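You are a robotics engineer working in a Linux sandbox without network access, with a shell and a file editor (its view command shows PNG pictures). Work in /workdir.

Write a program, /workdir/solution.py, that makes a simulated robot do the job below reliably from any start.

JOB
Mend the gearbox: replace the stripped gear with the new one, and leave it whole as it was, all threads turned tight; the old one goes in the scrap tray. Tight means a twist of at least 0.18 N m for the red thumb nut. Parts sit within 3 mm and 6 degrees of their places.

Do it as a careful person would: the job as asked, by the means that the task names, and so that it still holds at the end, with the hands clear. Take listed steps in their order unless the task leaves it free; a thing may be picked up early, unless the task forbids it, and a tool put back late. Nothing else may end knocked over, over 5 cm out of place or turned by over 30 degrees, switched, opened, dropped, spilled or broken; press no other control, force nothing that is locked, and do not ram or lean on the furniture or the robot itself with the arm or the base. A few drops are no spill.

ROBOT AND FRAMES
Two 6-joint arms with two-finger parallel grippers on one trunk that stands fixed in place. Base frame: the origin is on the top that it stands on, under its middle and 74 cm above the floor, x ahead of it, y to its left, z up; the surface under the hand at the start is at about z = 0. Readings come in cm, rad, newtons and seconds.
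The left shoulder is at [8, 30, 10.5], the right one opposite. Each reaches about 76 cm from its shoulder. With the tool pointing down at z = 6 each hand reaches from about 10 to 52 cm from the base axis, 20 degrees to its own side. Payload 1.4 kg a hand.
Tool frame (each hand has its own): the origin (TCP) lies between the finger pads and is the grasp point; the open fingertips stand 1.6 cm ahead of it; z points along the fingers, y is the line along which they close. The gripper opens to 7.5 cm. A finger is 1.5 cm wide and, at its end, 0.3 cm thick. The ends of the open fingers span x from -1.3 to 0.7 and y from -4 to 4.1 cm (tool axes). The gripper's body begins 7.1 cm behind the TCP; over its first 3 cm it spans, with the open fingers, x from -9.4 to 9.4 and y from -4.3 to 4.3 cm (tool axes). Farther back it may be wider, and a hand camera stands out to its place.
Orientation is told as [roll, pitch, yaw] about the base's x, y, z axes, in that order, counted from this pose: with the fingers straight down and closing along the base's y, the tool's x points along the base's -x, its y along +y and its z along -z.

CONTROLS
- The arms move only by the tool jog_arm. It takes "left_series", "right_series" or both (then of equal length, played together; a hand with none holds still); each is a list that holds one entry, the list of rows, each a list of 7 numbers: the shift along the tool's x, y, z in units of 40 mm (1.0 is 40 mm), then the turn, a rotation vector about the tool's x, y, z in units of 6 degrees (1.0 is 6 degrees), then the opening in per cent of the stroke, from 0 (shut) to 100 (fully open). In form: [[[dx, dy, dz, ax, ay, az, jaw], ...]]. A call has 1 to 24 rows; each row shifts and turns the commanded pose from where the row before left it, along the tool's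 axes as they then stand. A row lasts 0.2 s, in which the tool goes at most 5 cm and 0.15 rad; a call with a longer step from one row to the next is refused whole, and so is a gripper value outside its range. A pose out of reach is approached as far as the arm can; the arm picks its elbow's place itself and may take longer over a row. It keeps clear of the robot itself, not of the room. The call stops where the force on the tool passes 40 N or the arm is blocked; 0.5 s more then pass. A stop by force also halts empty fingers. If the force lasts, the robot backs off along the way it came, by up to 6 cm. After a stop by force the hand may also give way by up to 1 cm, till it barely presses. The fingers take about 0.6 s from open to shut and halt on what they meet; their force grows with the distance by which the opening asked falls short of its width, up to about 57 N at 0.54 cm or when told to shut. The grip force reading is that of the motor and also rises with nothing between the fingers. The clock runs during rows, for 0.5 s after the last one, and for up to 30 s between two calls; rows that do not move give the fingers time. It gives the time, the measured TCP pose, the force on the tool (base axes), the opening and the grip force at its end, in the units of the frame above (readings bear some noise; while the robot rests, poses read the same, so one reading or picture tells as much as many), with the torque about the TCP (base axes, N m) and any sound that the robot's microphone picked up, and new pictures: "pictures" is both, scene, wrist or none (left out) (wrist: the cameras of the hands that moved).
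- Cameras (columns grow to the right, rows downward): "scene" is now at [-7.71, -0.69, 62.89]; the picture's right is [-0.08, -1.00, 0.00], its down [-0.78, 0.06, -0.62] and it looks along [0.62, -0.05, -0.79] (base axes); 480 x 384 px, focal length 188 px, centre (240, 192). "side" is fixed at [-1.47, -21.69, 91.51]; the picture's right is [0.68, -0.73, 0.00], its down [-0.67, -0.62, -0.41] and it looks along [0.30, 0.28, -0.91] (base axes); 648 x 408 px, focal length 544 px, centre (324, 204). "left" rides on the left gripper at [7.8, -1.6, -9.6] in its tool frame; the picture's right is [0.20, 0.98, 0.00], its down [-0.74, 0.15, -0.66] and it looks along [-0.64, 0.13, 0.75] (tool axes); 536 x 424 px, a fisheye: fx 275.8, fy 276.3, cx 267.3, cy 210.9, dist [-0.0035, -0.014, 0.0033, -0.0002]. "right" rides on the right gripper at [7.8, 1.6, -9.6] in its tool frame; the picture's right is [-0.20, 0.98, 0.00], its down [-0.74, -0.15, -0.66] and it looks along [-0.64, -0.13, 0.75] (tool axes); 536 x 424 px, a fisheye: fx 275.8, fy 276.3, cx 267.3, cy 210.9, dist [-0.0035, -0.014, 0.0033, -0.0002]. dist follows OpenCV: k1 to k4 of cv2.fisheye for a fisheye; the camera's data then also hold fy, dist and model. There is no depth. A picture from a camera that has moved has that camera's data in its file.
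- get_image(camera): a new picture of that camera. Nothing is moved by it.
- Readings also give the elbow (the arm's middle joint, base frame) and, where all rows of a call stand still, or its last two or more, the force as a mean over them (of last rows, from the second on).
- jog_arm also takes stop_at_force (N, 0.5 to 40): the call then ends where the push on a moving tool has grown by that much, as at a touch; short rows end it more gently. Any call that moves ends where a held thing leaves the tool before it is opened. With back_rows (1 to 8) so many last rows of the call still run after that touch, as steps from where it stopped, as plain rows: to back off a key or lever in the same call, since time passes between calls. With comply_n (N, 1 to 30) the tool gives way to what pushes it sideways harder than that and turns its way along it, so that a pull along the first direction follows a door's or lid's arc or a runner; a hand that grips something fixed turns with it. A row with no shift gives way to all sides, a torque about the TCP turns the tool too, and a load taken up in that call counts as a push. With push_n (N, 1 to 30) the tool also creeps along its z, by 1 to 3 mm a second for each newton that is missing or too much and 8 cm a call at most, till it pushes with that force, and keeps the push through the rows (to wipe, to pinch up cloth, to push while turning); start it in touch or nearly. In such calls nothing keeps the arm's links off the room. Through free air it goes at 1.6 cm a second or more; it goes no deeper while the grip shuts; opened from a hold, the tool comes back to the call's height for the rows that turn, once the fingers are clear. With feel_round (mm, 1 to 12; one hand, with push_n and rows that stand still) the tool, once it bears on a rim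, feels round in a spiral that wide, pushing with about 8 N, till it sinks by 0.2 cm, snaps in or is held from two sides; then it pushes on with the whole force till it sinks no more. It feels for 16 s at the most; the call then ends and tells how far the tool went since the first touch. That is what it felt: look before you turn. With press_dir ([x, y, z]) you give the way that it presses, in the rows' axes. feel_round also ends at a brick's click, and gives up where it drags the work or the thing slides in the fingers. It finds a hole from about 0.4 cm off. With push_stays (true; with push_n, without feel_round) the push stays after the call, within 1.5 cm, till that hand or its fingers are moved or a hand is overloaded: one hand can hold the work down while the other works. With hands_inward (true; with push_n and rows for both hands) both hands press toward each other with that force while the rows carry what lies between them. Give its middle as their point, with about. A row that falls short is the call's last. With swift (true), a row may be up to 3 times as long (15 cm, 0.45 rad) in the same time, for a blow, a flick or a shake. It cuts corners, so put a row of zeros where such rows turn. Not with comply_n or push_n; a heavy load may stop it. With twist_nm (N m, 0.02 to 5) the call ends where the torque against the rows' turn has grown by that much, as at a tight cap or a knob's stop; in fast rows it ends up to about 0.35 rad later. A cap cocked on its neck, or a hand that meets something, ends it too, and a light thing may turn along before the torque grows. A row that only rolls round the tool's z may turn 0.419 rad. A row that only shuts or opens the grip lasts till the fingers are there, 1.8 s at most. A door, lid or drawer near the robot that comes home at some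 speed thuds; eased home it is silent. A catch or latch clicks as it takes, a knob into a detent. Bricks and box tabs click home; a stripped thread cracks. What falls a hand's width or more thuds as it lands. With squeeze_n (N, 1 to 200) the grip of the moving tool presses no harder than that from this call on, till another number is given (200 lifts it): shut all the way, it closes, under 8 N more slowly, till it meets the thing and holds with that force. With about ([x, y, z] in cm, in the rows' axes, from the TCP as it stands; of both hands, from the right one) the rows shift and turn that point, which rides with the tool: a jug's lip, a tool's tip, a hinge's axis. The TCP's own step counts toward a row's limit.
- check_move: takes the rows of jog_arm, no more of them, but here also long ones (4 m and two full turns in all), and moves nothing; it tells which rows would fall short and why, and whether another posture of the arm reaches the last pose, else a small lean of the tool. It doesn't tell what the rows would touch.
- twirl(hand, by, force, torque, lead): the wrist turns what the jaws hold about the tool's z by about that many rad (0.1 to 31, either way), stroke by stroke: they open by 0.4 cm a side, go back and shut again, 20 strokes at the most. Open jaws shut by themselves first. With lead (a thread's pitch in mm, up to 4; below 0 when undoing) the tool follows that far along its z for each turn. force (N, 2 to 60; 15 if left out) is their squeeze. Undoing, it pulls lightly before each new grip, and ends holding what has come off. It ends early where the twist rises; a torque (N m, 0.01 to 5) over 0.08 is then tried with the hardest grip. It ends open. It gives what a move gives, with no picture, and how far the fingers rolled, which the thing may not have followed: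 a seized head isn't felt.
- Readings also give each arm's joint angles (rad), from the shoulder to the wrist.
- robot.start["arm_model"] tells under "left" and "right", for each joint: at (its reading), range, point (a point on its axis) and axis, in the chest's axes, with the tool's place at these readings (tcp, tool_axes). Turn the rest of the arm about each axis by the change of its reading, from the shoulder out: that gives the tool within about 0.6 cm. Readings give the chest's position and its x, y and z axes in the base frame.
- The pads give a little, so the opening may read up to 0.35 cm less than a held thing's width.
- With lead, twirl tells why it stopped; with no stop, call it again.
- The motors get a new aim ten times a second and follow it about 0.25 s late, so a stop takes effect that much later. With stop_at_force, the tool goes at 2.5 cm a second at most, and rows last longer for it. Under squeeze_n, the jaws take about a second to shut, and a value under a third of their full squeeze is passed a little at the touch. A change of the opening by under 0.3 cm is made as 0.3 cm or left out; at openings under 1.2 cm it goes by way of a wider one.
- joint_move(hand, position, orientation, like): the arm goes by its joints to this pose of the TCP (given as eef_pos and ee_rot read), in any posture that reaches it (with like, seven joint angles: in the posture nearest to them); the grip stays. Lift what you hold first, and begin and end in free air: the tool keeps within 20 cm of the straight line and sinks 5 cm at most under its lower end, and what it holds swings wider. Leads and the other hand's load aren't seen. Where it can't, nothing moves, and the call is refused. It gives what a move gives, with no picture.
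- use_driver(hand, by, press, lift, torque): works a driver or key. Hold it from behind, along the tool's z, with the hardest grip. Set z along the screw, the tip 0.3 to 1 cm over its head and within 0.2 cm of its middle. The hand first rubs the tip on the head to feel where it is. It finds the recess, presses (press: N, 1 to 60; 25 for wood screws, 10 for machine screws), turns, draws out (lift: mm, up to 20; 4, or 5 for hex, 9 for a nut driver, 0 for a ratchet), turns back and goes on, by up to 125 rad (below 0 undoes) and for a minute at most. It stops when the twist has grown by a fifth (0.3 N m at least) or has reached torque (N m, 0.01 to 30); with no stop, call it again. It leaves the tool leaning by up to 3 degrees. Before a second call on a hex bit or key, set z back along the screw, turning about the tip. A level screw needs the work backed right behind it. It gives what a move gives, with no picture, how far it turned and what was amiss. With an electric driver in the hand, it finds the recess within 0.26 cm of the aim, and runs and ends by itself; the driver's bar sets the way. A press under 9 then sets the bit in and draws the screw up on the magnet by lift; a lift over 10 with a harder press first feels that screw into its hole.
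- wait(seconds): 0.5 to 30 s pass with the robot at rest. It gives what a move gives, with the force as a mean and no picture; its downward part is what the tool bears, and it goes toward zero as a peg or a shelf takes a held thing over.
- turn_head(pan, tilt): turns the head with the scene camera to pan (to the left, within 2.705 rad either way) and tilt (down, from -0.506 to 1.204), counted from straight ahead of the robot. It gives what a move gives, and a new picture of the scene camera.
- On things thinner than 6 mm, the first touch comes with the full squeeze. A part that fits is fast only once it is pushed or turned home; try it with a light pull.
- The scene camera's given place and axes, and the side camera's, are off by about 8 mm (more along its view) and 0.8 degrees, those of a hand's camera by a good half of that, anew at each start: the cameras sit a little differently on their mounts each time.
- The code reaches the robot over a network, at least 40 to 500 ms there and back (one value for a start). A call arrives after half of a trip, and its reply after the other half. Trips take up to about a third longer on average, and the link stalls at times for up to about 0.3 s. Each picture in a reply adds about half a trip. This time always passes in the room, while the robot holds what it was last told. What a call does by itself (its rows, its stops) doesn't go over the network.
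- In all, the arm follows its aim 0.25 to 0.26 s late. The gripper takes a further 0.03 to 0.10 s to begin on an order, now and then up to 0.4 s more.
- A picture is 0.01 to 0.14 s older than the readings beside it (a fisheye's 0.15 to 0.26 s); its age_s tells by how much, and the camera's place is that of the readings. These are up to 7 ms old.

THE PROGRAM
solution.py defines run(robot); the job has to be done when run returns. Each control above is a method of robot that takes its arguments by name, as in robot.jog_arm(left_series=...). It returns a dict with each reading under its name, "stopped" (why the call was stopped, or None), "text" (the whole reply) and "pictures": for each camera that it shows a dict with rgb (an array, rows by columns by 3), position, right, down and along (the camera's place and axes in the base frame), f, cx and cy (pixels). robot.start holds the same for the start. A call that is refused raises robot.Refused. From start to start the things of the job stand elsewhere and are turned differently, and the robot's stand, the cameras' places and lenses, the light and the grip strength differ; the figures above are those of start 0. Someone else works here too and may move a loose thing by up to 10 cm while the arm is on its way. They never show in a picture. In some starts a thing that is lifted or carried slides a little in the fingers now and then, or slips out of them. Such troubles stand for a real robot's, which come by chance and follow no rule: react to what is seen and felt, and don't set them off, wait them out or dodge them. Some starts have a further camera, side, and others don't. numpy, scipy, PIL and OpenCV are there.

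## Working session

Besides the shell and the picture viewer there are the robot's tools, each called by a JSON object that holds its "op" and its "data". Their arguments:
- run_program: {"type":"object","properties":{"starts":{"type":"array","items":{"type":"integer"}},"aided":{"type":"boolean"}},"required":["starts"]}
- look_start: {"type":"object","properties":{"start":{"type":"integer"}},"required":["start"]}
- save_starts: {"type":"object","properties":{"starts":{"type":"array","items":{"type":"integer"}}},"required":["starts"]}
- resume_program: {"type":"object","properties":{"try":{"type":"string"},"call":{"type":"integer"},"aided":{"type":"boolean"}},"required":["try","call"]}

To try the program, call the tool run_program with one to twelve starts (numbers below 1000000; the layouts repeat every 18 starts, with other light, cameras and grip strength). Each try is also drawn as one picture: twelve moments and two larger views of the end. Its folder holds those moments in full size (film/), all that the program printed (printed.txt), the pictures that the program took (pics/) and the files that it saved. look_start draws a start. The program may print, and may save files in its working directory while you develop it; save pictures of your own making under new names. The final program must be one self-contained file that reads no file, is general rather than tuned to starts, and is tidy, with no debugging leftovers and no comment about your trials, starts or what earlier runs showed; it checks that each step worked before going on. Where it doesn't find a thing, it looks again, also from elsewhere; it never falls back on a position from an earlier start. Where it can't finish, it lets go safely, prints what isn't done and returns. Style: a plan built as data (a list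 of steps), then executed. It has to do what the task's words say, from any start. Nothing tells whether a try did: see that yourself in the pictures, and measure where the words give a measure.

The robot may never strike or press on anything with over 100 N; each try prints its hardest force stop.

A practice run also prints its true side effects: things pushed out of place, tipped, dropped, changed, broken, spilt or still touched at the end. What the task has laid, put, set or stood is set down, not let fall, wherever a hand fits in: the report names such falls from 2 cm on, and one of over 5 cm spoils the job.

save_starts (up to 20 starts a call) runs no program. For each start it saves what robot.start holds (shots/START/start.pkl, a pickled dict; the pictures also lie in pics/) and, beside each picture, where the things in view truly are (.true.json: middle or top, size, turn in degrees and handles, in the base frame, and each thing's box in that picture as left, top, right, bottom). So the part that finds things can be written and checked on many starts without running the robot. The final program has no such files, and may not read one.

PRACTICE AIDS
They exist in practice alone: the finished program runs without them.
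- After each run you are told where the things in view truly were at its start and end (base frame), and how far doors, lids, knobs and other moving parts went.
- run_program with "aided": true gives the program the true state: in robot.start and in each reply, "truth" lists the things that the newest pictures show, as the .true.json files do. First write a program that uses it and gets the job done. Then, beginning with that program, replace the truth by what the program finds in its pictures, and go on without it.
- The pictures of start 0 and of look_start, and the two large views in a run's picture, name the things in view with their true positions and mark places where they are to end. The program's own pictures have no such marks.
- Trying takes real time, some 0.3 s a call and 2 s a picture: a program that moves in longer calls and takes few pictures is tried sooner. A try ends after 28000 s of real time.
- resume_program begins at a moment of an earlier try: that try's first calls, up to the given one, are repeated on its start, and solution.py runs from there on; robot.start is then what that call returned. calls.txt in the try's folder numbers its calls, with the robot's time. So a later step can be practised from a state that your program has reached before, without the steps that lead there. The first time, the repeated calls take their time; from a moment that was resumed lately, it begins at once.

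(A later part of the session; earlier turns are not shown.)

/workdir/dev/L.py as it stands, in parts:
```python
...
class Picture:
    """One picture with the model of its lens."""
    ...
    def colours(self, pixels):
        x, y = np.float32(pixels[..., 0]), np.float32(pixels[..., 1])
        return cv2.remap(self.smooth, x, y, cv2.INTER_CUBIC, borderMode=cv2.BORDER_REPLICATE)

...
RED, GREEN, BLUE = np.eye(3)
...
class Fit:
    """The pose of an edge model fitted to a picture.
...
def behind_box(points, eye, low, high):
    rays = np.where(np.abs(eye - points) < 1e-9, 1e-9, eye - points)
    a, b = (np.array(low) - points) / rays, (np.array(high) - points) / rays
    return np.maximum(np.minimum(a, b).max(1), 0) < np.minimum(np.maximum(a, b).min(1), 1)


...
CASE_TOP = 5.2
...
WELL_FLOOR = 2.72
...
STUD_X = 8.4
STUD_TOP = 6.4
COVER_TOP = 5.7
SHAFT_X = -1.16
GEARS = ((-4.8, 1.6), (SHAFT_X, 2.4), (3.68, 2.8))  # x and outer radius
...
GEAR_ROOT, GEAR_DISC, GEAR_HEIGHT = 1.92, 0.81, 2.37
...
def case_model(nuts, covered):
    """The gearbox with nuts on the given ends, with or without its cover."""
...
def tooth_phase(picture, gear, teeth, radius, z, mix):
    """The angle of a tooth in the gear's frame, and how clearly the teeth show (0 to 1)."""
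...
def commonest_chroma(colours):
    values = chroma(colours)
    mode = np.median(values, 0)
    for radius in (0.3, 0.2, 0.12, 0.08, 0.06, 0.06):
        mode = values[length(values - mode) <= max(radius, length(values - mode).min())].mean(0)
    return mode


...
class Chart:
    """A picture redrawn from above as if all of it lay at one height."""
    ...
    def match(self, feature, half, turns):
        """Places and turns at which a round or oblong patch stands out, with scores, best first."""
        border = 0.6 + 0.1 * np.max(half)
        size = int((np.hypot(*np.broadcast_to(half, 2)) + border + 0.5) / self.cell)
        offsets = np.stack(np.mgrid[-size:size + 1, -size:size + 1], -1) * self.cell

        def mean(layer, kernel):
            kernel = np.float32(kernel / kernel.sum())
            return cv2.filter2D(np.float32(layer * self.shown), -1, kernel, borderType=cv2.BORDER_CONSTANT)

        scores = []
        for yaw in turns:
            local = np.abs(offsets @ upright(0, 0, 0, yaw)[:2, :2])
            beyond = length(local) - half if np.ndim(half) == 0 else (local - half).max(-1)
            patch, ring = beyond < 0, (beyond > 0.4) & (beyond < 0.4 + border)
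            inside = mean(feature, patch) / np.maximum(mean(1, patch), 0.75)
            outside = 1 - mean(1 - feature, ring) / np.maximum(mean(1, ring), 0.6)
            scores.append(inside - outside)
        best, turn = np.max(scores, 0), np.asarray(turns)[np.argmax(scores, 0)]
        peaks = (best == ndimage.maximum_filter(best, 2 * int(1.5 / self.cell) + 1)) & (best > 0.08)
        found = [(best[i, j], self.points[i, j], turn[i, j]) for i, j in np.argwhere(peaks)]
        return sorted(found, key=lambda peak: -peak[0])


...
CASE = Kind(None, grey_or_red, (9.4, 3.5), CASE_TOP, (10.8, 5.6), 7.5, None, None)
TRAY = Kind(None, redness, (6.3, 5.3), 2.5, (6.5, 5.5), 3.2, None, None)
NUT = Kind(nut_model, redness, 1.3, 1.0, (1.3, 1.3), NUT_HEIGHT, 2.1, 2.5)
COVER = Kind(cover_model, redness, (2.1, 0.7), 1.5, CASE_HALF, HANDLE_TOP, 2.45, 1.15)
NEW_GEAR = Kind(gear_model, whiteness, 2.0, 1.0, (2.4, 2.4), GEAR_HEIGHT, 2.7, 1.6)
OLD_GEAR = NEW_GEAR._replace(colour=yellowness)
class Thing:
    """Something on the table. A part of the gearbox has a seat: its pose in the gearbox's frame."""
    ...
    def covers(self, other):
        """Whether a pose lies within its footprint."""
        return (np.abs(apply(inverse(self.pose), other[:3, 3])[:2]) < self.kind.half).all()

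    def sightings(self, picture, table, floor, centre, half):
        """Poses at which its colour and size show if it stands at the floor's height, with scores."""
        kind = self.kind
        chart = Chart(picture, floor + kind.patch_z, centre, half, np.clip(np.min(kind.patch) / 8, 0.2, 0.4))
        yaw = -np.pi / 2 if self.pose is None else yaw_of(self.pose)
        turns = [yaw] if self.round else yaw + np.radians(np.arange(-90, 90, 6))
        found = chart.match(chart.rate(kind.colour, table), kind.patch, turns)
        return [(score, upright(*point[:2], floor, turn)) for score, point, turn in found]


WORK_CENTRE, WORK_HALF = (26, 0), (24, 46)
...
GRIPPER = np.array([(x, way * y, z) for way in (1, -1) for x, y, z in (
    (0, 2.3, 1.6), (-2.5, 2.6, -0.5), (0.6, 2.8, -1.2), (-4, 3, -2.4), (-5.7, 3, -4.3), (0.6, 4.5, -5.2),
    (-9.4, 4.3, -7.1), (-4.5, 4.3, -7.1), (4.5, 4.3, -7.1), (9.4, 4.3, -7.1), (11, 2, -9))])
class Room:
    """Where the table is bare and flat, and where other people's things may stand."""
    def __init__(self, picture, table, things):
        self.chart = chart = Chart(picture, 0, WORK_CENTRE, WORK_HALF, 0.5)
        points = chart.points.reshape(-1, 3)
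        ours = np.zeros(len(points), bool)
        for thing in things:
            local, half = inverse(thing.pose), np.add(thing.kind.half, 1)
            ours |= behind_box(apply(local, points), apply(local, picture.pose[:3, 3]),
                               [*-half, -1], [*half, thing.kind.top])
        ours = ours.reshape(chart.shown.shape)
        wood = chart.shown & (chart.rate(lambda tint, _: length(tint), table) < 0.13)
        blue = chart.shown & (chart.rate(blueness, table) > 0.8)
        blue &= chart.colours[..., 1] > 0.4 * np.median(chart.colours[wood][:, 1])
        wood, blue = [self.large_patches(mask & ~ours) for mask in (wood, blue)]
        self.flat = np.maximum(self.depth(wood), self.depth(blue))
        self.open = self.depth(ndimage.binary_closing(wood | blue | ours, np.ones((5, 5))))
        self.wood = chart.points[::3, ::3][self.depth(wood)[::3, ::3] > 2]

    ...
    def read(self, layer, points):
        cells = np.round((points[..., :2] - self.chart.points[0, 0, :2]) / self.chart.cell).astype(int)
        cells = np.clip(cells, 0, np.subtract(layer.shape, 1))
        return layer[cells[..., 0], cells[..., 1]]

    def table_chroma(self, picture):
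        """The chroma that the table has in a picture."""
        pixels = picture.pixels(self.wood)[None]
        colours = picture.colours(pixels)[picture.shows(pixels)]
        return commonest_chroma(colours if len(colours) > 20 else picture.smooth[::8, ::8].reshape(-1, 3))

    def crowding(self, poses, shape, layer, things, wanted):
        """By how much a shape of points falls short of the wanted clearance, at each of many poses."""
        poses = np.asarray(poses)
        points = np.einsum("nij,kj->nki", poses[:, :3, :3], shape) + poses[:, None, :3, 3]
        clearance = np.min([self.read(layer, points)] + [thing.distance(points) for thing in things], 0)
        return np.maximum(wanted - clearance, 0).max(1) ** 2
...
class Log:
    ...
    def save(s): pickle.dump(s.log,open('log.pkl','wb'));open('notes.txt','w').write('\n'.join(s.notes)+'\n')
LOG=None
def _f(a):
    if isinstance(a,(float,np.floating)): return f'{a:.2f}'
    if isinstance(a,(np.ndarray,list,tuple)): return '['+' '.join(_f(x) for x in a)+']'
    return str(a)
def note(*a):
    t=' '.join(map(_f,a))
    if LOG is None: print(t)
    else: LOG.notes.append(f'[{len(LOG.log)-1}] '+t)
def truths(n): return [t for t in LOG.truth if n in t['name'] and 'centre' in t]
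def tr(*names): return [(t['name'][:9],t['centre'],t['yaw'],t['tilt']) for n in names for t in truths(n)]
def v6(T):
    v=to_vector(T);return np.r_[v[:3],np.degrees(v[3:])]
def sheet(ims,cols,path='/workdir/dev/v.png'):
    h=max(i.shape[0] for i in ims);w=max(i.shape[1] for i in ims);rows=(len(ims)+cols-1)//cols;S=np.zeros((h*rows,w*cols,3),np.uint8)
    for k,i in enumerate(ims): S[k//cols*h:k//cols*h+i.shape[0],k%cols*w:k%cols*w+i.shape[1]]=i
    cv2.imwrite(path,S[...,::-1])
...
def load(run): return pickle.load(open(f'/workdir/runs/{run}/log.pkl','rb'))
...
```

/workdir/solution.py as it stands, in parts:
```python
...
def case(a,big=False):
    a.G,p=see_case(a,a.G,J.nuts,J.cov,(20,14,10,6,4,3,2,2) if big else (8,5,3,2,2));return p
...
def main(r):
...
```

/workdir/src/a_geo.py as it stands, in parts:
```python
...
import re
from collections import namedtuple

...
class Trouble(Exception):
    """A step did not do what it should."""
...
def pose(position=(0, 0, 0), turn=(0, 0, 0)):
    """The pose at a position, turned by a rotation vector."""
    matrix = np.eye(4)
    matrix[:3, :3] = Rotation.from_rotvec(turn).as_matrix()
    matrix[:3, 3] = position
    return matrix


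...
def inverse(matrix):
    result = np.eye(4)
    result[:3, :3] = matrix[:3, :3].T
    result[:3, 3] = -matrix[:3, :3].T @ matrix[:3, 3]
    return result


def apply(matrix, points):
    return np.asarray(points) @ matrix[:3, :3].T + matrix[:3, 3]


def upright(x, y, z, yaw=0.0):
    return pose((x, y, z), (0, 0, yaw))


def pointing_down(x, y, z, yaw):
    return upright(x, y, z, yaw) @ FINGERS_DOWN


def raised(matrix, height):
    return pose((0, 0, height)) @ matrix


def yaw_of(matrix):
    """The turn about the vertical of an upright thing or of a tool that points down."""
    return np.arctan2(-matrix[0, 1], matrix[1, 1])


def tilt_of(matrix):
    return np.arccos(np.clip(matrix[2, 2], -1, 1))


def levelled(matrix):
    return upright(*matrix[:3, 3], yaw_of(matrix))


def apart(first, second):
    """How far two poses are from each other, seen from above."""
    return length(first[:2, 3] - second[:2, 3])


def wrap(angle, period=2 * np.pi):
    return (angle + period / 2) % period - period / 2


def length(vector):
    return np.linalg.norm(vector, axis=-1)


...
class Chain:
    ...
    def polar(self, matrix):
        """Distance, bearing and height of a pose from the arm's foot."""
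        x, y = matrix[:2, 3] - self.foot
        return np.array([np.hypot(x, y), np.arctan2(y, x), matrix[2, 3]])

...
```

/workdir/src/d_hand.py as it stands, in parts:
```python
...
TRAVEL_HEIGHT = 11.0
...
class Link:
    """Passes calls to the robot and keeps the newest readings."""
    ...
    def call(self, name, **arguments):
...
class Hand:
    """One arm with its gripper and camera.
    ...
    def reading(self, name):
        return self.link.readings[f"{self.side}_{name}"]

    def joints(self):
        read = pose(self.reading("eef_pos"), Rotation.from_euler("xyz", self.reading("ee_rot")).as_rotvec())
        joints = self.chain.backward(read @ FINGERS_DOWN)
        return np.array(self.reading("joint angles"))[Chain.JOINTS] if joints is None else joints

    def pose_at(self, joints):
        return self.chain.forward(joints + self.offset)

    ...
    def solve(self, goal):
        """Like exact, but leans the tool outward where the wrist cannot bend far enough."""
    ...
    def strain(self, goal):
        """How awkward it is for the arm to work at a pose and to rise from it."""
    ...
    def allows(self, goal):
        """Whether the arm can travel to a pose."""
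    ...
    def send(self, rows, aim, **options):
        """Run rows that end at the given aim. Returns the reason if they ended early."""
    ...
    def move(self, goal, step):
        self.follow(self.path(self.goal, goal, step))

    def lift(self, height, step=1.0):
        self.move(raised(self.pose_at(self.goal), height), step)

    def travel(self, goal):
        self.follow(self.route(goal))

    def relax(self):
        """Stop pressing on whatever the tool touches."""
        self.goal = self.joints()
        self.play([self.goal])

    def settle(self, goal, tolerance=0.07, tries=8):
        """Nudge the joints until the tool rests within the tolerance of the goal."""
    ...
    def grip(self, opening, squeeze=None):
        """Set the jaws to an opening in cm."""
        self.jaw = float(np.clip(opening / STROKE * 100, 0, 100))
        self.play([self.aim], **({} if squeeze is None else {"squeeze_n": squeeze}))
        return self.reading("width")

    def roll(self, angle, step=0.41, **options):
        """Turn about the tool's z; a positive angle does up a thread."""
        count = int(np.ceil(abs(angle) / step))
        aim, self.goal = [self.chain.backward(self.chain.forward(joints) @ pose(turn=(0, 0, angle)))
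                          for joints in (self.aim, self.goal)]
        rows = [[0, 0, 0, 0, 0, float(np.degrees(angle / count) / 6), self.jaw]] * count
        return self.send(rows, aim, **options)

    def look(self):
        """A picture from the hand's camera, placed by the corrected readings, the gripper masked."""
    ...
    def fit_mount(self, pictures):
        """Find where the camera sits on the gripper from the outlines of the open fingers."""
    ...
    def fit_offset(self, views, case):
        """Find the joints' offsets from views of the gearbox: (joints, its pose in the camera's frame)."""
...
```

View /workdir/dev/v.png

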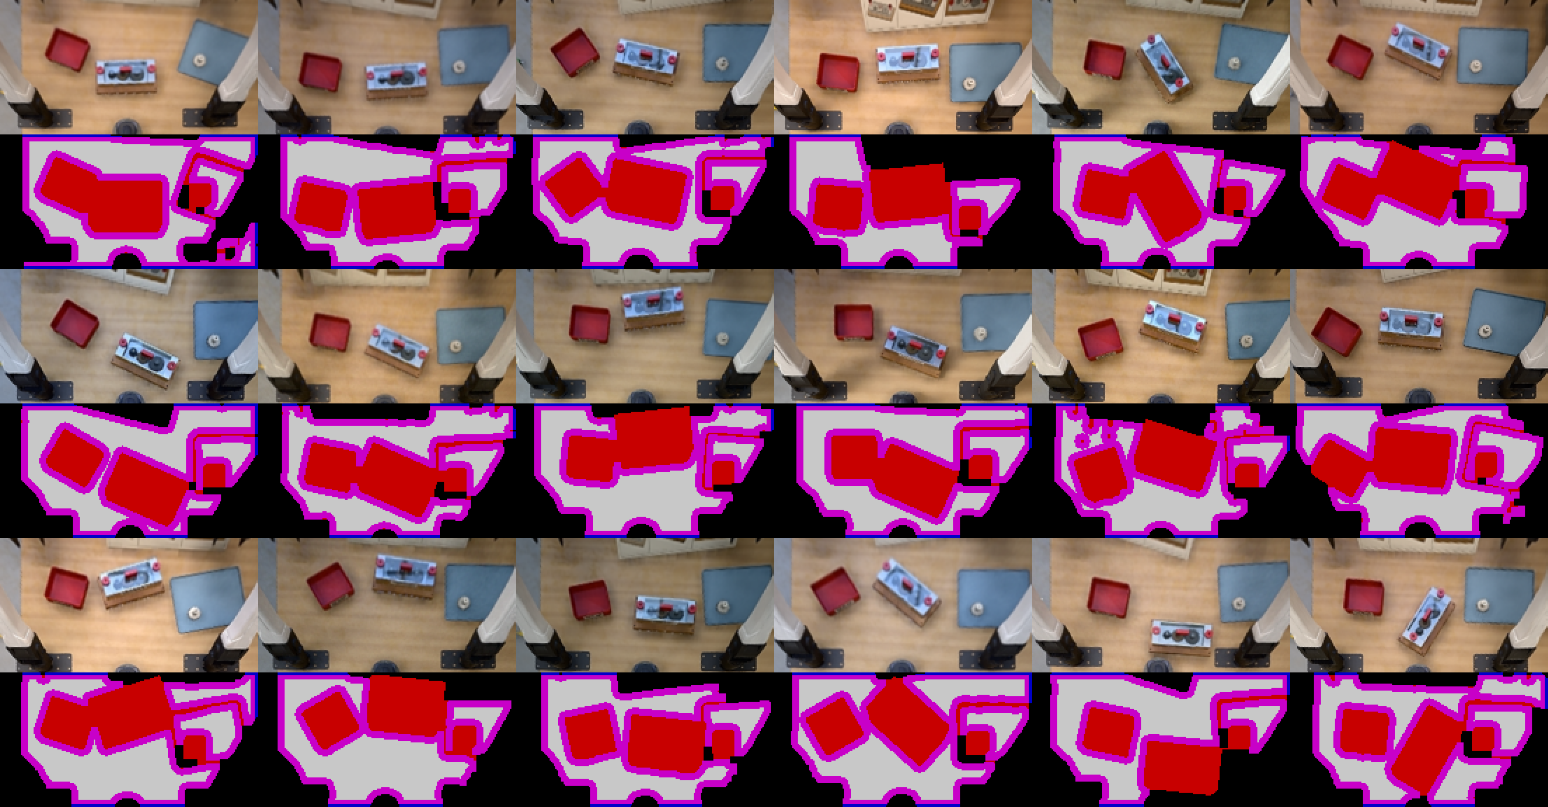

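```bash
cd /workdir/src; python3 - <<'E'
p='e_find.py';t=open(p).read()
t=t.replace('''            local = np.abs(offsets @ upright(0, 0, 0, yaw)[:2, :2])
            beyond = length(local) - half if np.ndim(half) == 0 else (local - half).max(-1)
            patch, ring = beyond < 0, (beyond > 0.4) & (beyond < 0.4 + border)
            inside = mean(feature, patch) / np.maximum(mean(1, patch), 0.75)
            outside = 1 - mean(1 - feature, ring) / np.maximum(mean(1, ring), 0.6)
            scores.append(inside - outside)
''','''            local = offsets @ upright(0, 0, 0, yaw)[:2, :2]
            beyond = length(local) - half if np.ndim(half) == 0 else (np.abs(local) - half).max(-1)
            patch, ring = beyond < 0, (beyond > 0.4) & (beyond < 0.4 + border)
            sides = [ring & (way * local[..., axis] > 0) for way in (1, -1) for axis in (0, 1)]
            inside = mean(feature, patch) / np.maximum(mean(1, patch), 0.75)
            outside = [1 - mean(1 - feature, side) / np.maximum(mean(1, side), 0.4) for side in sides]
            scores.append(inside - np.max(outside, 0))
''')
t=t.replace('''    def sightings(self''','''    def hides(self, points, picture):
        """Which points it may hide in a picture."""
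        local, half = inverse(self.pose), np.add(self.kind.half, 0.7)
        return behind_box(apply(local, points), apply(local, picture.pose[:3, 3]),
                          [*-half, -1], [*half, 0.8 * self.kind.top])

    def sightings(self''')
a=t.index("        points = chart.points.reshape(-1, 3)");b=t.index("        wood = chart.shown")
t=t[:a]+'''        ours = np.any([thing.hides(chart.points.reshape(-1, 3), picture) for thing in things], 0)
        ours = ours.reshape(chart.shown.shape)
'''+t[b:]
open(p,'w').write(t)
E
cat > f_job.py <<'E'


# ------------------------------------------------- what is known, and looking

NARROW, WIDE = (8, 5, 3, 2, 2), (24, 16, 11, 7, 4, 3, 2, 2)
ALL_ROUND = np.arange(24) * np.pi / 12
HEAD_POSES = ((0, 0.95), (0.35, 1.05), (-0.35, 1.05))
FLOORS = (0.2, WELL_FLOOR, COVER_TOP)


class Job:
    """The robot, the things, and how to find and approach them."""

    def __init__(self, robot):
        self.link = Link(robot)
        self.hands = {side: Hand(self.link, side) for side in ("right", "left")}
        self.case = Thing("gearbox", CASE)
        self.tray = Thing("scrap tray", TRAY)
        self.cover = Thing("cover", COVER, upright(0, 0, CASE_TOP), True)
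        self.nuts = [Thing(f"{side} nut", NUT, upright(x, 0, COVER_TOP), True)
                     for side, x in (("right", STUD_X), ("left", -STUD_X))]
        self.old = Thing("stripped gear", OLD_GEAR, upright(SHAFT_X, 0, WELL_FLOOR), True)
        self.new = Thing("new gear", NEW_GEAR, upright(SHAFT_X, 0, WELL_FLOOR))
        self.parts = [self.cover, *self.nuts, self.old, self.new]
        self.room = None
        self.working = list(self.hands.values())

    def named(self, name):
        return {**self.hands, **{part.name: part for part in self.parts}}[name]

    def where(self, thing):
        return self.case.pose @ thing.seat if thing.fitted else thing.pose

    def lying(self, *but):
        """The things that lie on the table."""
        return [thing for thing in (self.case, self.tray, *self.parts)
                if thing.pose is not None and not thing.fitted and thing.held is None and thing not in but]

    # -- moving

    def nearest_hand(self, *places):
        return min(self.hands.values(), key=lambda hand: max(hand.chain.polar(place)[0] for place in places))

    def rest(self, hand):
        hand.travel(pointing_down(*hand.chain.position(20, 0, 13), 0))
        self.working.remove(hand)

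    def make_way(self, hand=None):
        """Put every hand but this one out of the way."""
        for other in [other for other in self.working if other is not hand]:
            self.rest(other)
        self.working = [hand] if hand else []

    def choose(self, hand, poses, costs=0.0):
        """The index of the tool pose that suits the arm best and leaves the gripper most room."""
        self.make_way(hand)
        others = [thing for thing in self.lying() if not thing.covers(poses[0])]
        costs = costs + self.room.crowding(poses, GRIPPER, self.room.open, others, 2.0)
        costs = costs + np.array([hand.strain(some) for some in poses])
        for index in np.argsort(costs):
            if costs[index] < 40 and hand.allows(poses[index]):
                note("choose", hand.side, poses[index][:3, 3], np.degrees(yaw_of(poses[index])), costs[index], hand.solve(poses[index])[5])  #D
                return index
        raise Trouble(f"the {hand.side} hand cannot get to {poses[0][:3, 3].round(1)}")

    def hover(self, hand, place):
        """Bring a hand's camera to where it has a good view of a place."""
        distance, bearing, _ = hand.chain.polar(place)
        position = hand.chain.position(np.clip(distance, 17, 41), bearing, TRAVEL_HEIGHT + 1)
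        poses = [pointing_down(*position, yaw) for yaw in ALL_ROUND[::2]]
        hand.travel(poses[self.choose(hand, poses)])

    def approach(self, hand, thing, options, costs=0.0):
        """Bring the tool over a thing, wherever it now is. Options are tool poses in the thing's frame."""
        for _ in range(4):
            before = thing.pose
            option = options[self.choose(hand, [before @ option for option in options], costs)]
            goal = before @ option
            hand.travel(raised(goal, max(TRAVEL_HEIGHT - goal[2, 3], 2)))
            if not self.spot(thing, hand.look()):
                self.seek(thing)
            elif apart(goal, thing.pose @ option) < 2:
                return option
        raise Trouble(f"the {thing.name} does not stay where it is seen")

    # -- looking

    def fit(self, thing, picture, guess, reaches, tilt):
        """The fit of a thing near a guess, or None if it is not there."""
        if thing is self.case:
            ends = [np.sign(nut.seat[0, 3]) for nut in self.nuts if nut.fitted]
            model, least, share = case_model(ends, self.cover.fitted), 80, 0.55
        else:
            model, least, share = thing.kind.model, 30, 0.6
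        fit = Fit(picture, levelled(guess), model, [2, 2, 1, tilt, tilt, 0.15], reaches)
        twins = [other for other in self.lying(thing) if other.kind.model is thing.kind.model is not None]
        note("fit", thing.name, fit.count, fit.share, v6(fit.pose), err(thing, fit.pose))  #D
        if fit.count < least or fit.share < share or abs(fit.pose[2, 3] - guess[2, 3]) > 2.5:
            return None
        return None if any(twin.covers(fit.pose) for twin in twins) else fit

    def sightings(self, thing, picture, centre, half):
        """The few likeliest poses of a thing by its colour."""
        table = self.room.table_chroma(picture)
        found = []
        for floor in FLOORS if thing.seat is not None else [0]:
            found += [(score, place) for score, place in thing.sightings(picture, table, floor, centre, half)
                      if floor < 1 or self.case.covers(place)]
        return sorted(found, key=lambda sighting: -sighting[0])[:5]

    def spot(self, thing, picture, tilt=0.03):
        """Take a thing's pose from a hand's picture. Returns whether it shows there."""
        below = picture.pose[:2, 3] + 8 * picture.pose[:2, 2]
        if thing is self.tray:
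            found = self.sightings(thing, picture, below, 24)
            note("tray", [(s, v6(p)) for s, p in found[:2]], err(thing, found[0][1]) if found else "")  #D
            poses = [place for score, place in found if score > 0.5]
        else:
            fits = [self.fit(thing, picture, thing.pose, reaches, tilt) for reaches in (NARROW, WIDE)]
            if not any(fits):
                fits = [self.fit(thing, picture, place, WIDE, 0.3)
                        for _, place in self.sightings(thing, picture, below, 22)]
            poses = [fit.pose for fit in sorted(filter(None, fits), key=lambda fit: -fit.count)]
        if poses:
            lies_flat = thing is not self.case and tilt_of(poses[0]) < 0.12
            thing.pose = levelled(poses[0]) if lies_flat else poses[0]
        return bool(poses)

    def scene_pictures(self):
        yield Picture(self.link.call("get_image", camera="scene")["pictures"]["scene"])
        for pan, tilt in HEAD_POSES:
            yield Picture(self.link.call("turn_head", pan=pan, tilt=tilt)["pictures"]["scene"])

    def leads(self, thing):
        """Places to look for a thing: where it was, where the head's camera may see it, then all over."""
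        if thing.pose is not None:
            yield thing.pose
        self.make_way()
        for _, place in self.sightings(thing, next(self.scene_pictures()), WORK_CENTRE, WORK_HALF)[:3]:
            yield place
        for x, y in ((22, -12), (32, -25), (34, -6), (22, 12), (32, 25), (34, 6)):
            yield upright(x, y, 0, -np.pi / 2)

    def seek(self, thing):
        """Look for a thing from one place after another."""
        for lead in self.leads(thing):
            note("seek", thing.name, lead[:3, 3])  #D
            hand = self.nearest_hand(lead)
            try:
                self.hover(hand, lead)
            except Trouble:
                self.recover()
                continue
            thing.pose = lead if thing.pose is None else thing.pose
            if self.spot(thing, hand.look(), 0.15):
                return
        raise Trouble(f"the {thing.name} is not to be found")

    def watch(self, hand, picture):
        """See where the hand's load sits in its fingers."""
        part, tool = hand.load, hand.tool()
        if abs(hand.reading("width") - part.kind.width) > 0.5:
            raise Trouble(f"the {part.name} is no longer in the grip")
        firm, loose = [Fit(picture, tool @ part.held, part.kind.model, spread, reaches) for spread, reaches in (
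            ([0.05, 0.05, 0.05, 0.005, 0.005, 0.005], NARROW[1:]), ([0.5, 0.1, 0.5, 0.02, 0.2, 0.02], WIDE))]
        best = loose if loose.count > 1.2 * firm.count + 4 else firm
        note("watch", part.name, firm.count, firm.share, loose.count, loose.share, v6(inverse(tool @ part.held) @ firm.pose), v6(inverse(tool @ part.held) @ loose.pose), err(part, best.pose))  #D
        if best.count > 20 and best.share > 0.5:
            part.held = inverse(tool) @ best.pose

    def recover(self):
        """After a trouble: note what has left the fingers, and let go of what is fixed."""
        for hand in self.hands.values():
            part, width = hand.load, hand.reading("width")
            if part and abs(width - part.kind.width) > 0.5:
                place = hand.tool() @ part.held
                part.pose = upright(*place[:2, 3], 0, yaw_of(place))
                part.held = hand.load = None
            if hand.load is None and hand.jaw == 0:
                hand.relax()
                hand.grip(max(width + 1.3, 3))
E
cat > g_steps.py <<'E'


# --------------------------------------------------------- getting ready

def survey(job):
    """Find the gearbox, the tray, the new gear and the free room with the head's camera."""
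    for picture in job.scene_pictures():
        chart = Chart(picture, 0, (24, 0), (20, 25), 1.0)
        table = commonest_chroma(chart.colours[chart.shown])
        seen = []
        for thing, least in ((job.case, 0.45), (job.tray, 0.4), (job.new, 0.2)):
            thing.pose = None
            for score, place in thing.sightings(picture, table, 0.2, WORK_CENTRE, WORK_HALF):
                if score > least and not any(other.hides(place[None, :3, 3], picture)[0] for other in seen):
                    thing.pose = place
                    seen.append(thing)
                    note("survey", thing.name, score, err(thing, place))  #D
                    break
        if job.case in seen:
            job.room = Room(picture, table, seen)
        if len(seen) == 3:
            return
    if job.case not in seen:
        raise Trouble("the gearbox is not in sight")


def draw_back(job):
    job.make_way()


def calibrate(job, hand):
    """Find how the hand's camera and joints are off, from several views of the gearbox."""
    job.hover(hand, job.case.pose)
    if not job.spot(job.case, hand.look(), 0.15):
        job.seek(job.case)
        job.hover(hand, job.case.pose)
    distance, bearing, _ = hand.chain.polar(job.case.pose)
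    pictures, views = [], []
    for roll, nearer, height in ((1.0, 0, 11), (0.4, 2, 13), (-0.2, 5, 12), (-0.9, 1, 11.5), (1.5, 3, 12), (0, 9, 13)):
        position = hand.chain.position(np.clip(distance - nearer, 17, 39 + 3 * abs(roll)), bearing, height)
        goal = pointing_down(*position, bearing - roll * hand.chain.mirror)
        if len(views) < 4 and hand.allows(goal):
            hand.travel(goal)
            picture = hand.look()
            if job.spot(job.case, picture, 0.15):
                pictures.append(picture)
                views.append((hand.joints(), inverse(picture.pose) @ job.case.pose))
    if len(views) < 3:
        raise Trouble("too few good views of the gearbox")
    if hand.fit_mount(pictures) < 0.5:
        raise Trouble("the fingers do not show clearly")
    if hand.fit_offset(views, upright(*job.case.pose[:2, 3], 0, yaw_of(job.case.pose))) > 5:
        raise Trouble("the views of the gearbox do not agree")
    job.case.pose = hand.pose_at(views[-1][0]) @ hand.mount @ views[-1][1]


# -------------------------------------------------- picking and setting down

PITCH = 0.1
REACH = 47.0


def opening(part):
    return part.kind.width + 1.5


def crosswise(poses):
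    """A cost for tool poses in the gearbox's frame that look along it and see little of its ends."""
    return np.array([0.6 * some[0, 0] ** 2 for some in poses])


def grasps(part):
    return [pointing_down(0, 0, part.kind.grip_z, turn) for turn in (ALL_ROUND if part.round else (0, np.pi))]


def follow_up(job, hand, thing):
    """Look once more from close by. Returns the picture."""
    before, picture = thing.pose, hand.look()
    if not job.spot(thing, picture) or apart(before, thing.pose) > 1:
        raise Trouble(f"the {thing.name} is not where it was")
    return picture


def close_on(hand, part, squeeze):
    width = hand.grip(0, squeeze)
    if abs(width - part.kind.width) > 0.35:
        raise Trouble(f"the fingers closed to {width:.1f} cm on the {part.name}")


def take_up(hand, part, place):
    """Note that the hand holds a part that was at this place."""
    held = inverse(hand.tool()) @ place
    turn = 0 if part.round or held[1, 1] > 0 else np.pi
    part.held = pose((held[0, 3], 0, held[2, 3])) @ inverse(pointing_down(0, 0, 0, turn))
    part.fitted, hand.load = False, part


def pick(job, part, hand):
    job.make_way(hand)
    hand.grip(opening(part))
    if part.fitted:
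        anchor, options = job.case, [part.seat @ grasp for grasp in grasps(part)]
        option = job.approach(hand, anchor, options, crosswise(options))
    else:
        anchor, options = part, grasps(part)
        seated = job.case.pose @ part.seat
        later = 0.0 if part.round else np.minimum([hand.strain(seated @ grasp) for grasp in options], 10)
        option = job.approach(hand, anchor, options, later)
    hand.move(raised(anchor.pose @ option, 1.8), 1.2)
    follow_up(job, hand, anchor)
    goal = anchor.pose @ option
    hand.move(goal, 0.5)
    hand.settle(goal, 0.07, 4)
    if hand.tool()[2, 3] > goal[2, 3] + 0.5:
        raise Trouble(f"the fingers do not get down beside the {part.name}")
    close_on(hand, part, 200)
    take_up(hand, part, job.where(part))
    hand.move(raised(goal, 3.2), 0.4)


def hold(job, part, hand):
    """See to it that the hand holds the part."""
    if hand.load is part:
        return
    if not part.fitted:
        if part.pose is None:
            job.seek(part)
        other = job.nearest_hand(part.pose)
        if other is not hand and (other.load is part or hand.chain.polar(part.pose)[0] > REACH):
            hold(job, part, other)
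            park(job, other, list(job.hands.values()))
    if part.fitted and part.kind is NUT:
        unscrew(job, part, hand)
    else:
        pick(job, part, hand)


def let_go(hand):
    part = hand.load
    hand.relax()
    hand.grip(opening(part))
    part.pose = levelled(hand.tool() @ part.held)
    part.held = hand.load = None
    hand.lift(2.5, 0.7)


def set_down(job, hand, place):
    """Lower the load to a place on a level surface and let go."""
    part = hand.load
    hand.travel(raised(place, 2) @ inverse(part.held))
    job.watch(hand, hand.look())
    hand.move(raised(place, -0.4) @ inverse(part.held), 0.4)
    height = (hand.tool() @ part.held)[2, 3] - place[2, 3]
    note("set down", part.name, height, hand.reading("force"))  #D
    if height > 0.9:
        raise Trouble(f"something is in the way of the {part.name}")
    let_go(hand)


def free_places(job, part, hands):
    """Places where a part can lie clear of everything else, best first."""
    points = job.room.chart.points[::2, ::2][job.room.flat[::2, ::2] > min(part.kind.half)]
    for hand in hands:
        distance = length(points[:, :2] - hand.chain.foot)
        points = points[(distance > 17) & (distance < 42) & (points[:, 0] > 11)]
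    turns = [0] if part.round else ALL_ROUND[:12]
    places = np.array([upright(*point, turn) for point in points for turn in turns]).reshape(-1, 4, 4)
    half = part.kind.half
    outline = [(x, y, 0) for x in np.linspace(-half[0], half[0], 7) for y in (-half[1], 0, half[1])]
    others = job.lying(part)
    costs = 3 * job.room.crowding(places, outline, job.room.flat, others, 2.0)
    costs += 0.3 * job.room.crowding(places, outline, job.room.open, others, 5.0)
    costs += 0.03 * length(places[:, :2, 3] - (job.case.pose @ part.seat)[:2, 3])
    if part.round and job.cover.fitted:
        costs += 0.3 * np.maximum(0, 18 - np.abs(places[:, 1, 3] - job.case.pose[1, 3]))
    note("places", part.name, len(places), np.sort(costs)[:1])  #D
    return [places[index] for index in np.argsort(costs) if costs[index] < 12]


def park(job, hand, hands):
    """Set the hand's load down on a free place that all of these hands reach."""
    part, tried = hand.load, []
    for place in free_places(job, part, hands):
        if len(tried) < 12 and all(apart(place, other) > 3 for other in tried):
            tried.append(place)
            options = [place @ upright(0, 0, 0, turn) for turn in (ALL_ROUND[::2] if part.round else (0, np.pi))]
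            try:
                place = options[job.choose(hand, [option @ inverse(part.held) for option in options])]
                set_down(job, hand, place)
            except Trouble:
                job.recover()
                if hand.load is None:
                    raise
            else:
                return
    raise Trouble(f"there is no room for the {part.name}")


# ------------------------------------------------------------------ threads

TIGHT = 0.3


def over_stud(job, hand, nut):
    """Bring the tool over a nut's stud. Returns the yaws between which it can roll there."""
    options = [nut.seat @ grasp for grasp in grasps(nut)]
    option = job.approach(hand, job.case, options, crosswise(options))
    return hand.sweep(pointing_down(0, 0, 0, 0) @ pose() if False else upright_tool(job.case.pose @ option))


def upright_tool(goal):
    return pointing_down(*goal[:3, 3], yaw_of(goal))


def at_stud(job, nut, height, yaw):
    """The tool's pose for a nut whose lower face is at this height on its stud."""
    return pointing_down(*apply(job.case.pose, [*nut.seat[:2, 3], height + NUT.grip_z]), yaw)


def nut_height(job, nut, picture):
    """How high a nut sits on its stud, or None if it is not there."""
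    guess = job.case.pose @ raised(nut.seat, 0.2)
    fits = filter(None, [job.fit(nut, picture, guess, reaches, 0.03) for reaches in (NARROW, WIDE)])
    places = [inverse(job.case.pose) @ fit.pose for fit in sorted(fits, key=lambda fit: -fit.count)]
    return places[0][2, 3] if places and apart(places[0], nut.seat) < 0.4 else None


def straddle(job, hand, nut, end):
    """Put the open fingers round a nut on its stud, at one end of their roll."""
    job.make_way(hand)
    hand.grip(opening(nut))
    sweep = over_stud(job, hand, nut)
    hand.travel(at_stud(job, nut, COVER_TOP + 2, np.mean(sweep)))
    height = nut_height(job, nut, follow_up(job, hand, job.case))
    if height is None:
        raise Trouble(f"the {nut.name} does not show on its stud")
    hand.move(at_stud(job, nut, height + 2, sweep[end]), 1)
    hand.move(at_stud(job, nut, height, sweep[end]), 0.6)
    return sweep, height


def comes_away(hand):
    """Pull lightly. If what the hand holds stays, so does the hand."""
    start, before = hand.pose_at(hand.goal), hand.tool()[2, 3]
    hand.move(raised(upright_tool(start), before + 1.1 - start[2, 3]), 0.4)
    note("pull", hand.tool()[2, 3] - before, hand.reading("force"))  #D
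    if hand.tool()[2, 3] - before > 0.65:
        return True
    hand.move(start, 0.6)
    return False


def unscrew(job, nut, hand):
    """Undo a nut stroke by stroke; the hand ends holding it."""
    (low, high), height = straddle(job, hand, nut, 0)
    note("unscrew", nut.name, np.degrees(high - low), height)  #D
    while height < STUD_TOP + 0.4:
        hand.settle(at_stud(job, nut, min(height, STUD_TOP), low), 0.12, 1)
        close_on(hand, nut, 30)
        hand.roll(low - high)
        height += PITCH * (high - low) / (2 * np.pi)
        if height > STUD_TOP - 0.25 and comes_away(hand):
            note("off at", height)  #D
            close_on(hand, nut, 200)
            take_up(hand, nut, hand.tool() @ inverse(grasps(nut)[0]))
            return
        hand.grip(NUT.width + 1.2)
        hand.roll(high - low)
    raise Trouble(f"the {nut.name} does not come off")


def start_thread(job, nut, hand):
    """Set a nut on its stud and turn it until the thread has taken."""
    hold(job, nut, hand)
    low, high = over_stud(job, hand, nut)
    turn = high - yaw_of(job.case.pose @ nut.seat @ inverse(nut.held))
    top = line_up(job, hand, raised(nut.seat, STUD_TOP - COVER_TOP) @ upright(0, 0, 0, turn), 0.35)
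    hand.move(raised(top, -0.7), 0.25)
    hand.roll(high - low, 0.2)
    if comes_away(hand):
        raise Trouble(f"the {nut.name} has not taken the thread")
    let_go(hand)
    nut.fitted = True


def run_down(job, nut, hand):
    """Turn a nut stroke by stroke until it meets the cover."""
    (low, high), height = straddle(job, hand, nut, 1)
    note("run down", nut.name, np.degrees(high - low), height)  #D
    while height > COVER_TOP - 0.4:
        hand.settle(at_stud(job, nut, max(height, COVER_TOP), high), 0.12, 1)
        close_on(hand, nut, 30)
        stopped = hand.roll(high - low, 0.2, twist_nm=0.1)
        note("stroke", height, hand.reading("ft_torque")[2], hand.reading("force"))  #D
        hand.grip(NUT.width + 1.2)
        if stopped:
            return
        height -= PITCH * (high - low) / (2 * np.pi)
        hand.roll(low - high)
    raise Trouble(f"the {nut.name} does not come down")


def tighten(job, nut):
    """Twist a nut with the hardest grip until it no longer gives."""
    hand = job.nearest_hand(job.where(nut))
    (low, high), height = straddle(job, hand, nut, 1)
    start = at_stud(job, nut, COVER_TOP, min(high, (low + high) / 2 + 0.4))
    for _ in range(4):
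        hand.move(start, 0.5)
        hand.settle(start, 0.08, 3)
        close_on(hand, nut, 200)
        before = yaw_of(hand.tool())
        stopped = hand.roll(min(0.8, high - low), 0.035, twist_nm=TIGHT)
        given = wrap(before - yaw_of(hand.tool()))
        note("twist", given, hand.reading("ft_torque")[2], stopped is not None, tr("nut", "case"))  #D
        hand.grip(opening(nut))
        if stopped and given < 0.1:
            hand.lift(2)
            height = nut_height(job, nut, follow_up(job, hand, job.case))
            if height is None or height > COVER_TOP + 0.25:
                raise Trouble(f"the {nut.name} is tight but not down on the cover")
            return
    raise Trouble(f"the {nut.name} does not get tight")


# ------------------------------------------------------------ fitting parts

def line_up(job, hand, seat, height):
    """Hold the load just over a pose in the gearbox's frame. Returns the tool's pose with the load there."""
    part = hand.load
    for attempt in range(4):
        goal = job.case.pose @ seat @ inverse(part.held)
        hand.travel(raised(goal, height))
        hand.settle(raised(goal, height), 0.05)
        job.watch(hand, follow_up(job, hand, job.case))
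        miss = apart(hand.tool() @ part.held, job.case.pose @ raised(seat, height))
        note("line up", miss, err(part, hand.tool() @ part.held), err(job.case, job.case.pose))  #D
        if miss < 0.08 + 0.03 * attempt:
            break
    return job.case.pose @ seat @ inverse(part.held)


def press_home(job, hand, seat, clearance, wiggle):
    """Push the load down onto its seat; where it rests on something, try again a little beside."""
    part = hand.load
    for x, y in ((0, 0), (0, 0), (0.15, 0), (-0.15, 0), (0, 0.15), (0, -0.15), (0.3, 0), (-0.3, 0)):
        home = line_up(job, hand, pose((x, y, 0)) @ seat, clearance + 0.3)
        hand.move(raised(home, -0.8), 0.25)
        for turn in (0, wiggle, -2 * wiggle, wiggle):
            if turn:
                hand.roll(turn, 0.04)
            note("press", hand.tool()[2, 3] - home[2, 3], hand.reading("force"))  #D
            if hand.tool()[2, 3] - home[2, 3] < 0.25:
                let_go(hand)
                return
        hand.move(raised(home, clearance + 0.6), 0.4)
    raise Trouble(f"the {part.name} does not go down onto its seat")


def check_seated(job, hand, part):
    picture = follow_up(job, hand, job.case)
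    part.pose = job.case.pose @ part.seat
    if not job.spot(part, picture):
        raise Trouble(f"the {part.name} does not show on its seat")
    off = inverse(job.case.pose @ part.seat) @ part.pose
    note("seated", part.name, v6(off))  #D
    if length(off[:2, 3]) > 0.3 or off[2, 3] > 0.35:
        raise Trouble(f"the {part.name} is not on its seat")
    part.fitted = True


# ----------------------------------------------------------------- the steps

def set_aside(job, part):
    hand = job.nearest_hand(job.where(part)) if part.held is None else next(
        hand for hand in job.hands.values() if hand.load is part)
    hold(job, part, hand)
    park(job, hand, [hand])


def tell_ends_apart(job):
    """The gearbox is alike from both ends, but for its gears: see on which side the stripped one is."""
    hand = job.nearest_hand(job.case.pose, job.tray.pose)
    options = [pointing_down(0, 0, 9, turn) for turn in ALL_ROUND]
    job.approach(hand, job.case, options, 3 * crosswise(options))
    picture = follow_up(job, hand, job.case)
    flips = [upright(0, 0, 0, turn) for turn in (0, np.pi)]
    fits = [job.fit(job.old, picture, job.case.pose @ flip @ job.old.seat, NARROW, 0.03) for flip in flips]
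    counts = [fit.count if fit else 0 for fit in fits]
    if max(counts) == 0:
        raise Trouble("the stripped gear does not show")
    flip = flips[int(np.argmax(counts))]
    job.case.pose = job.case.pose @ flip
    for part in (job.cover, *job.nuts):
        part.seat = flip @ part.seat


def scrap(job, part):
    if job.tray.pose is None:
        job.seek(job.tray)
    hand = job.nearest_hand(job.tray.pose)
    hold(job, part, hand)
    floor = upright(0, 0, 0.4)
    option = job.approach(hand, job.tray, [floor @ upright(0, 0, 0, turn) @ inverse(part.held) for turn in ALL_ROUND])
    set_down(job, hand, job.tray.pose @ option @ part.held)
    hand.lift(4)
    picture = hand.look()
    if not job.spot(job.tray, picture) or not job.tray.covers(part.pose):
        raise Trouble(f"the {part.name} is not in the tray")


def meshing_turn(job, hand, picture):
    """How to turn the held gear in the gearbox's frame so that its teeth fall between the large gear's."""
    large, clear = tooth_phase(picture, job.case.pose @ upright(GEARS[2][0], 0, WELL_FLOOR), 26, 2.65, 0.4, -BLUE)
    own, own_clear = tooth_phase(picture, hand.tool() @ hand.load.held, 22, 2.0, GEAR_DISC, RED)
    note("teeth", np.degrees([large, own]), clear, own_clear)  #D
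    return np.pi / 22 - 26 / 22 * large - own


def fit_gear(job, gear):
    if gear.pose is None:
        job.seek(gear)
    hand = job.nearest_hand(job.case.pose, gear.pose)
    hold(job, gear, hand)
    options = [gear.seat @ upright(0, 0, 0, turn) @ inverse(gear.held) for turn in ALL_ROUND]
    seat = job.approach(hand, job.case, options, crosswise(options)) @ gear.held
    picture = follow_up(job, hand, job.case)
    job.watch(hand, picture)
    turn = wrap(meshing_turn(job, hand, picture) - yaw_of(seat), 2 * np.pi / 22)
    press_home(job, hand, gear.seat @ upright(0, 0, 0, yaw_of(seat) + turn), GEAR_HEIGHT, 0.12)
    check_seated(job, hand, gear)


def fit_cover(job, cover):
    hand = job.nearest_hand(job.case.pose, cover.pose)
    hold(job, cover, hand)
    options = [cover.seat @ upright(0, 0, 0, turn) @ inverse(cover.held) for turn in (0, np.pi)]
    seat = job.approach(hand, job.case, options, np.array([0, 15])) @ cover.held
    press_home(job, hand, seat, STUD_TOP - CASE_TOP, 0.02)
    cover.seat = seat
    check_seated(job, hand, cover)


def screw_on(job, nut):
    hand = job.nearest_hand(job.case.pose @ nut.seat)
    if not nut.fitted:
        start_thread(job, nut, hand)
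    run_down(job, nut, hand)
E
sed -i 's/hand.sweep(pointing_down(0, 0, 0, 0) @ pose() if False else upright_tool/hand.sweep(upright_tool/' g_steps.py
cat > z_main.py <<'E'


# ------------------------------------------------------------------ the plan

Step = namedtuple("Step", "words action names", defaults=[()])
PLAN = [
    Step("look over the table", survey),
    Step("draw the hands back", draw_back),
    Step("calibrate the left hand", calibrate, ["left"]),
    Step("calibrate the right hand", calibrate, ["right"]),
    Step("undo the right nut", set_aside, ["right nut"]),
    Step("undo the left nut", set_aside, ["left nut"]),
    Step("lift the cover off", set_aside, ["cover"]),
    Step("find the stripped gear", tell_ends_apart),
    Step("put the stripped gear in the scrap tray", scrap, ["stripped gear"]),
    Step("fit the new gear", fit_gear, ["new gear"]),
    Step("fit the cover", fit_cover, ["cover"]),
    Step("screw the right nut on", screw_on, ["right nut"]),
    Step("tighten the right nut", tighten, ["right nut"]),
    Step("screw the left nut on", screw_on, ["left nut"]),
    Step("tighten the left nut", tighten, ["left nut"]),
    Step("take the hands clear", draw_back),
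]
TRIES = 6


def carry_out(job, step):
    """Try a step until it works. Returns the last trouble if it never does."""
    for _ in range(TRIES):
        try:
            note("==", step.words)  #D
            job.recover()
            step.action(job, *map(job.named, step.names))
            return None
        except Trouble as trouble:
            last = trouble
            note("TROUBLE", trouble)  #D
            print(step.words, "-", trouble)  #D
    return last


def give_up(job):
    """Set down what the hands hold and take them clear."""
    for hand in job.hands.values():
        with suppress(Trouble):
            job.recover()
            if hand.load:
                park(job, hand, [hand])
    with suppress(Trouble):
        job.make_way()


def run(robot):
    job = Job(robot)
    for index, step in enumerate(PLAN):
        trouble = carry_out(job, step)
        if trouble:
            give_up(job)
            print(f"Stopped: {trouble}. Not done: {'; '.join(step.words for step in PLAN[index:])}.")
            return
    print("The gearbox is mended.")
E
sed -i 's/^from collections import namedtuple$/from collections import namedtuple\nfrom contextlib import suppress/' a_geo.py
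cat >> dbg.py <<'E'
TNAME={'gearbox':'gearbox case','scrap tray':'scrap tray','cover':'gearbox cover','right nut':'thumb nut','left nut':'thumb nut','stripped gear':'stripped gear','new gear':'new gear'}
def err(thing,P):
    if LOG is None: return ''
    ts=truths(TNAME[thing.name])
    if not ts: return ''
    t=min(ts,key=lambda t:length(P[:2,3]-t['centre'][:2]))
    return 'e'+_f(np.r_[P[:2,3]-t['centre'][:2],P[2,3]-t['foot_top_z'][0]])+(f" y{np.degrees(wrap(yaw_of(P)-np.radians(t['yaw']),np.pi)):.0f}" if not thing.round else '')+(f" tilt{t['tilt']}" if t['tilt'] else '')
E
cat > xm.py <<'E'
run0=run
def run(robot):
    r=Log(robot)
    try: run0(r)
    finally: r.save()
E
cat > mk.py <<'E'
import sys,glob,os
# mk.py [main.py] [resume_run call]   |   mk.py final      (xm.py = the job with logging)
os.chdir('/workdir/src');a=sys.argv[1:]
parts=sorted(glob.glob('[a-h]_*.py'));lib=''.join(open(p).read() for p in parts)+open('z_main.py').read()
if a and a[0]=='final':
    open('../solution.py','w').write(''.join(l for l in lib.splitlines(True) if not l.rstrip().endswith('#D')))
else:
    lib+=open('dbg.py').read();open('/workdir/dev/L.py','w').write(lib)
    if a: open('../solution.py','w').write(lib+open(a[0]).read()+(f"\nRESUME=('{a[1]}',{a[2]})\n" if len(a)>1 else ''))
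E
python3 - <<'E'
p='/workdir/src/d_hand.py';t=open(p).read()
t=t.replace('''        return self.send(rows, aim, **options)
''','''        stopped = self.send(rows, aim, **options)
        if stopped and not (options and "torque" in stopped):
            raise Trouble(f"the {self.side} hand was stopped: {stopped}")
        return stopped
''')
open(p,'w').write(t)
E
python3 mk.py xm.py; cd ../dev; python3 t0.py
```

```text
0: | r0 0.79 e1.5 [(0.45, 28, 19)] | r0 0.93 e0.9 [] | r0 0.62 e1.5 [(0.23, 6, -35)]
1: | r0 0.74 e1.1 [(0.47, 21, 21)] | r0 0.94 e1.4 [] | r0 0.58 e1.2 [(0.38, 24, 5)]
2: | r0 0.78 e1.8 [(0.47, 27, 22)] | r0 0.86 e1.9 [] | r0 0.67 e1.9 [(0.22, 25, 41)]
3: | r0 0.77 e1.3 [(0.49, 21, 20)] | r0 0.80 e1.6 [] | r0 0.53 e0.9 [(0.4, 31, 7)]
4: | r0 0.83 e0.8 [(0.48, 25, 17)] | r0 0.93 e0.8 [] | r0 0.76 e1.4 [(0.34, 33, 5)]
5: | r0 0.80 e1.0 [(0.48, 26, 21)] | r0 0.89 e1.1 [] | r0 0.59 e0.9 [(0.31, 4, 35)]
6: | r0 0.83 e0.8 [(0.49, 26, 17)] | r0 0.79 e0.7 [] | r0 0.59 e1.2 [(0.28, 48, -9)]
7: | r0 0.82 e1.4 [(0.46, 24, 18)] | r0 0.97 e1.8 [] | r0 0.56 e2.0 [(0.28, 44, -12)]
8: | r0 0.77 e1.4 [(0.48, 27, 17)] | r0 0.89 e1.1 [] | r0 0.61 e1.5 [(0.4, 39, 5)]
9: | r0 0.75 e0.5 [(0.46, 27, 15)] | r0 0.94 e0.5 [] | r0 0.63 e0.1 [(0.27, 4, 34)]
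10: | r0 0.84 e0.7 [(0.47, 21, 19)] | r0 0.91 e0.8 [] | r0 0.67 e1.4 [(0.27, 41, -12)]
11: | r0 0.73 e2.2 [(0.52, 5, 27)] | r0 0.66 e1.8 [] | r0 0.64 e2.1 [(0.34, 32, -6)]
12: | r0 0.78 e1.3 [(0.49, 28, 19)] | r0 0.88 e1.3 [] | r0 0.67 e1.3 [(0.4, 37, 0)]
13: | r0 0.76 e0.6 [(0.46, 29, 18)] | r0 0.88 e0.1 [] | r0 0.64 e0.9 [(0.43, 41, 1)]
14: | r0 0.79 e0.6 [(0.47, 24, 17)] | r0 0.90 e1.1 [(0.08, 26, -12)] | r0 0.64 e1.1 [(0.26, 46, -22)]
15: | r0 0.67 e1.0 [(0.47, 27, 21)] | r0 0.89 e1.3 [] | r0 0.54 e0.5 [(0.45, 35, 6)]
16: | r0 0.80 e1.3 [(0.5, 25, 16)] | r0 0.88 e1.5 [] | r0 0.42 e1.1 [(0.26, 28, 40)]
17: | r0 0.84 e1.1 [(0.47, 25, 17)] | r0 0.95 e1.8 [] | r0 0.60 e1.9 [(0.25, 45, -18)]
```

```bash
cd /workdir/dev; cat > t1.py <<'E'
from L import *
import L as M,time
M.note=lambda *a:None
class R:
    class Refused(Exception): pass
    def get_image(s,camera): return s.start
ims=[]
for s in range(18):
    r=R();r.start=pickle.load(open(f'../shots/{s}/start.pkl','rb'));j=Job(r);survey(j);t0=time.time()
    ch=j.room.chart;im=cv2.resize(np.uint8(np.clip(ch.colours,0,255)),None,fx=2,fy=2)
    px=lambda P:np.int32(((P[...,:2]-ch.points[0,0,:2])/ch.cell*2)[...,::-1])
    o=f'{s}:'
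    for part in (*j.nuts,j.cover):
        h=j.nearest_hand(j.where(part));F=free_places(j,part,[h])
        if not F: o+=' NONE';continue
        part.pose=F[0];part.fitted=False;a,b=part.kind.half
        cv2.polylines(im,[px(apply(F[0],[[a,b,0],[-a,b,0],[-a,-b,0],[a,-b,0]]))],True,(0,255,0) if h.side=='right' else (255,255,0),1)
        o+=f' {h.side[0]}{len(F)}'
    print(o,round(time.time()-t0,1),end=' | ');ims.append(im[::-1,::-1])
sheet(ims,4)
E
python3 t1.py
```

```text
0: r498 l389 l12 0.1 | 1: r446 l548 r74 0.1 | 2: r549 l493 r214 0.1 | 3: r299 l580 r120 0.1 | 4: r405 l474 r13 0.1 | 5: r498 l568 l640 0.1 | 6: r603 l497 r286 0.1 | 7: r536 l390 r111 0.1 | 8: r654 l665 r1153 0.1 | 9: r536 l470 r207 0.1 | 10: r468 l471 r370 0.1 | 11: r594 l545 l304 0.1 | 12: r634 l552 r1025 0.1 | 13: r532 l710 r1433 0.1 | 14: r378 l523 r27 0.1 | 15: r657 l535 r474 0.1 | 16: r677 l651 r594 0.1 | 17: r446 l475 r18 0.1 | 
```

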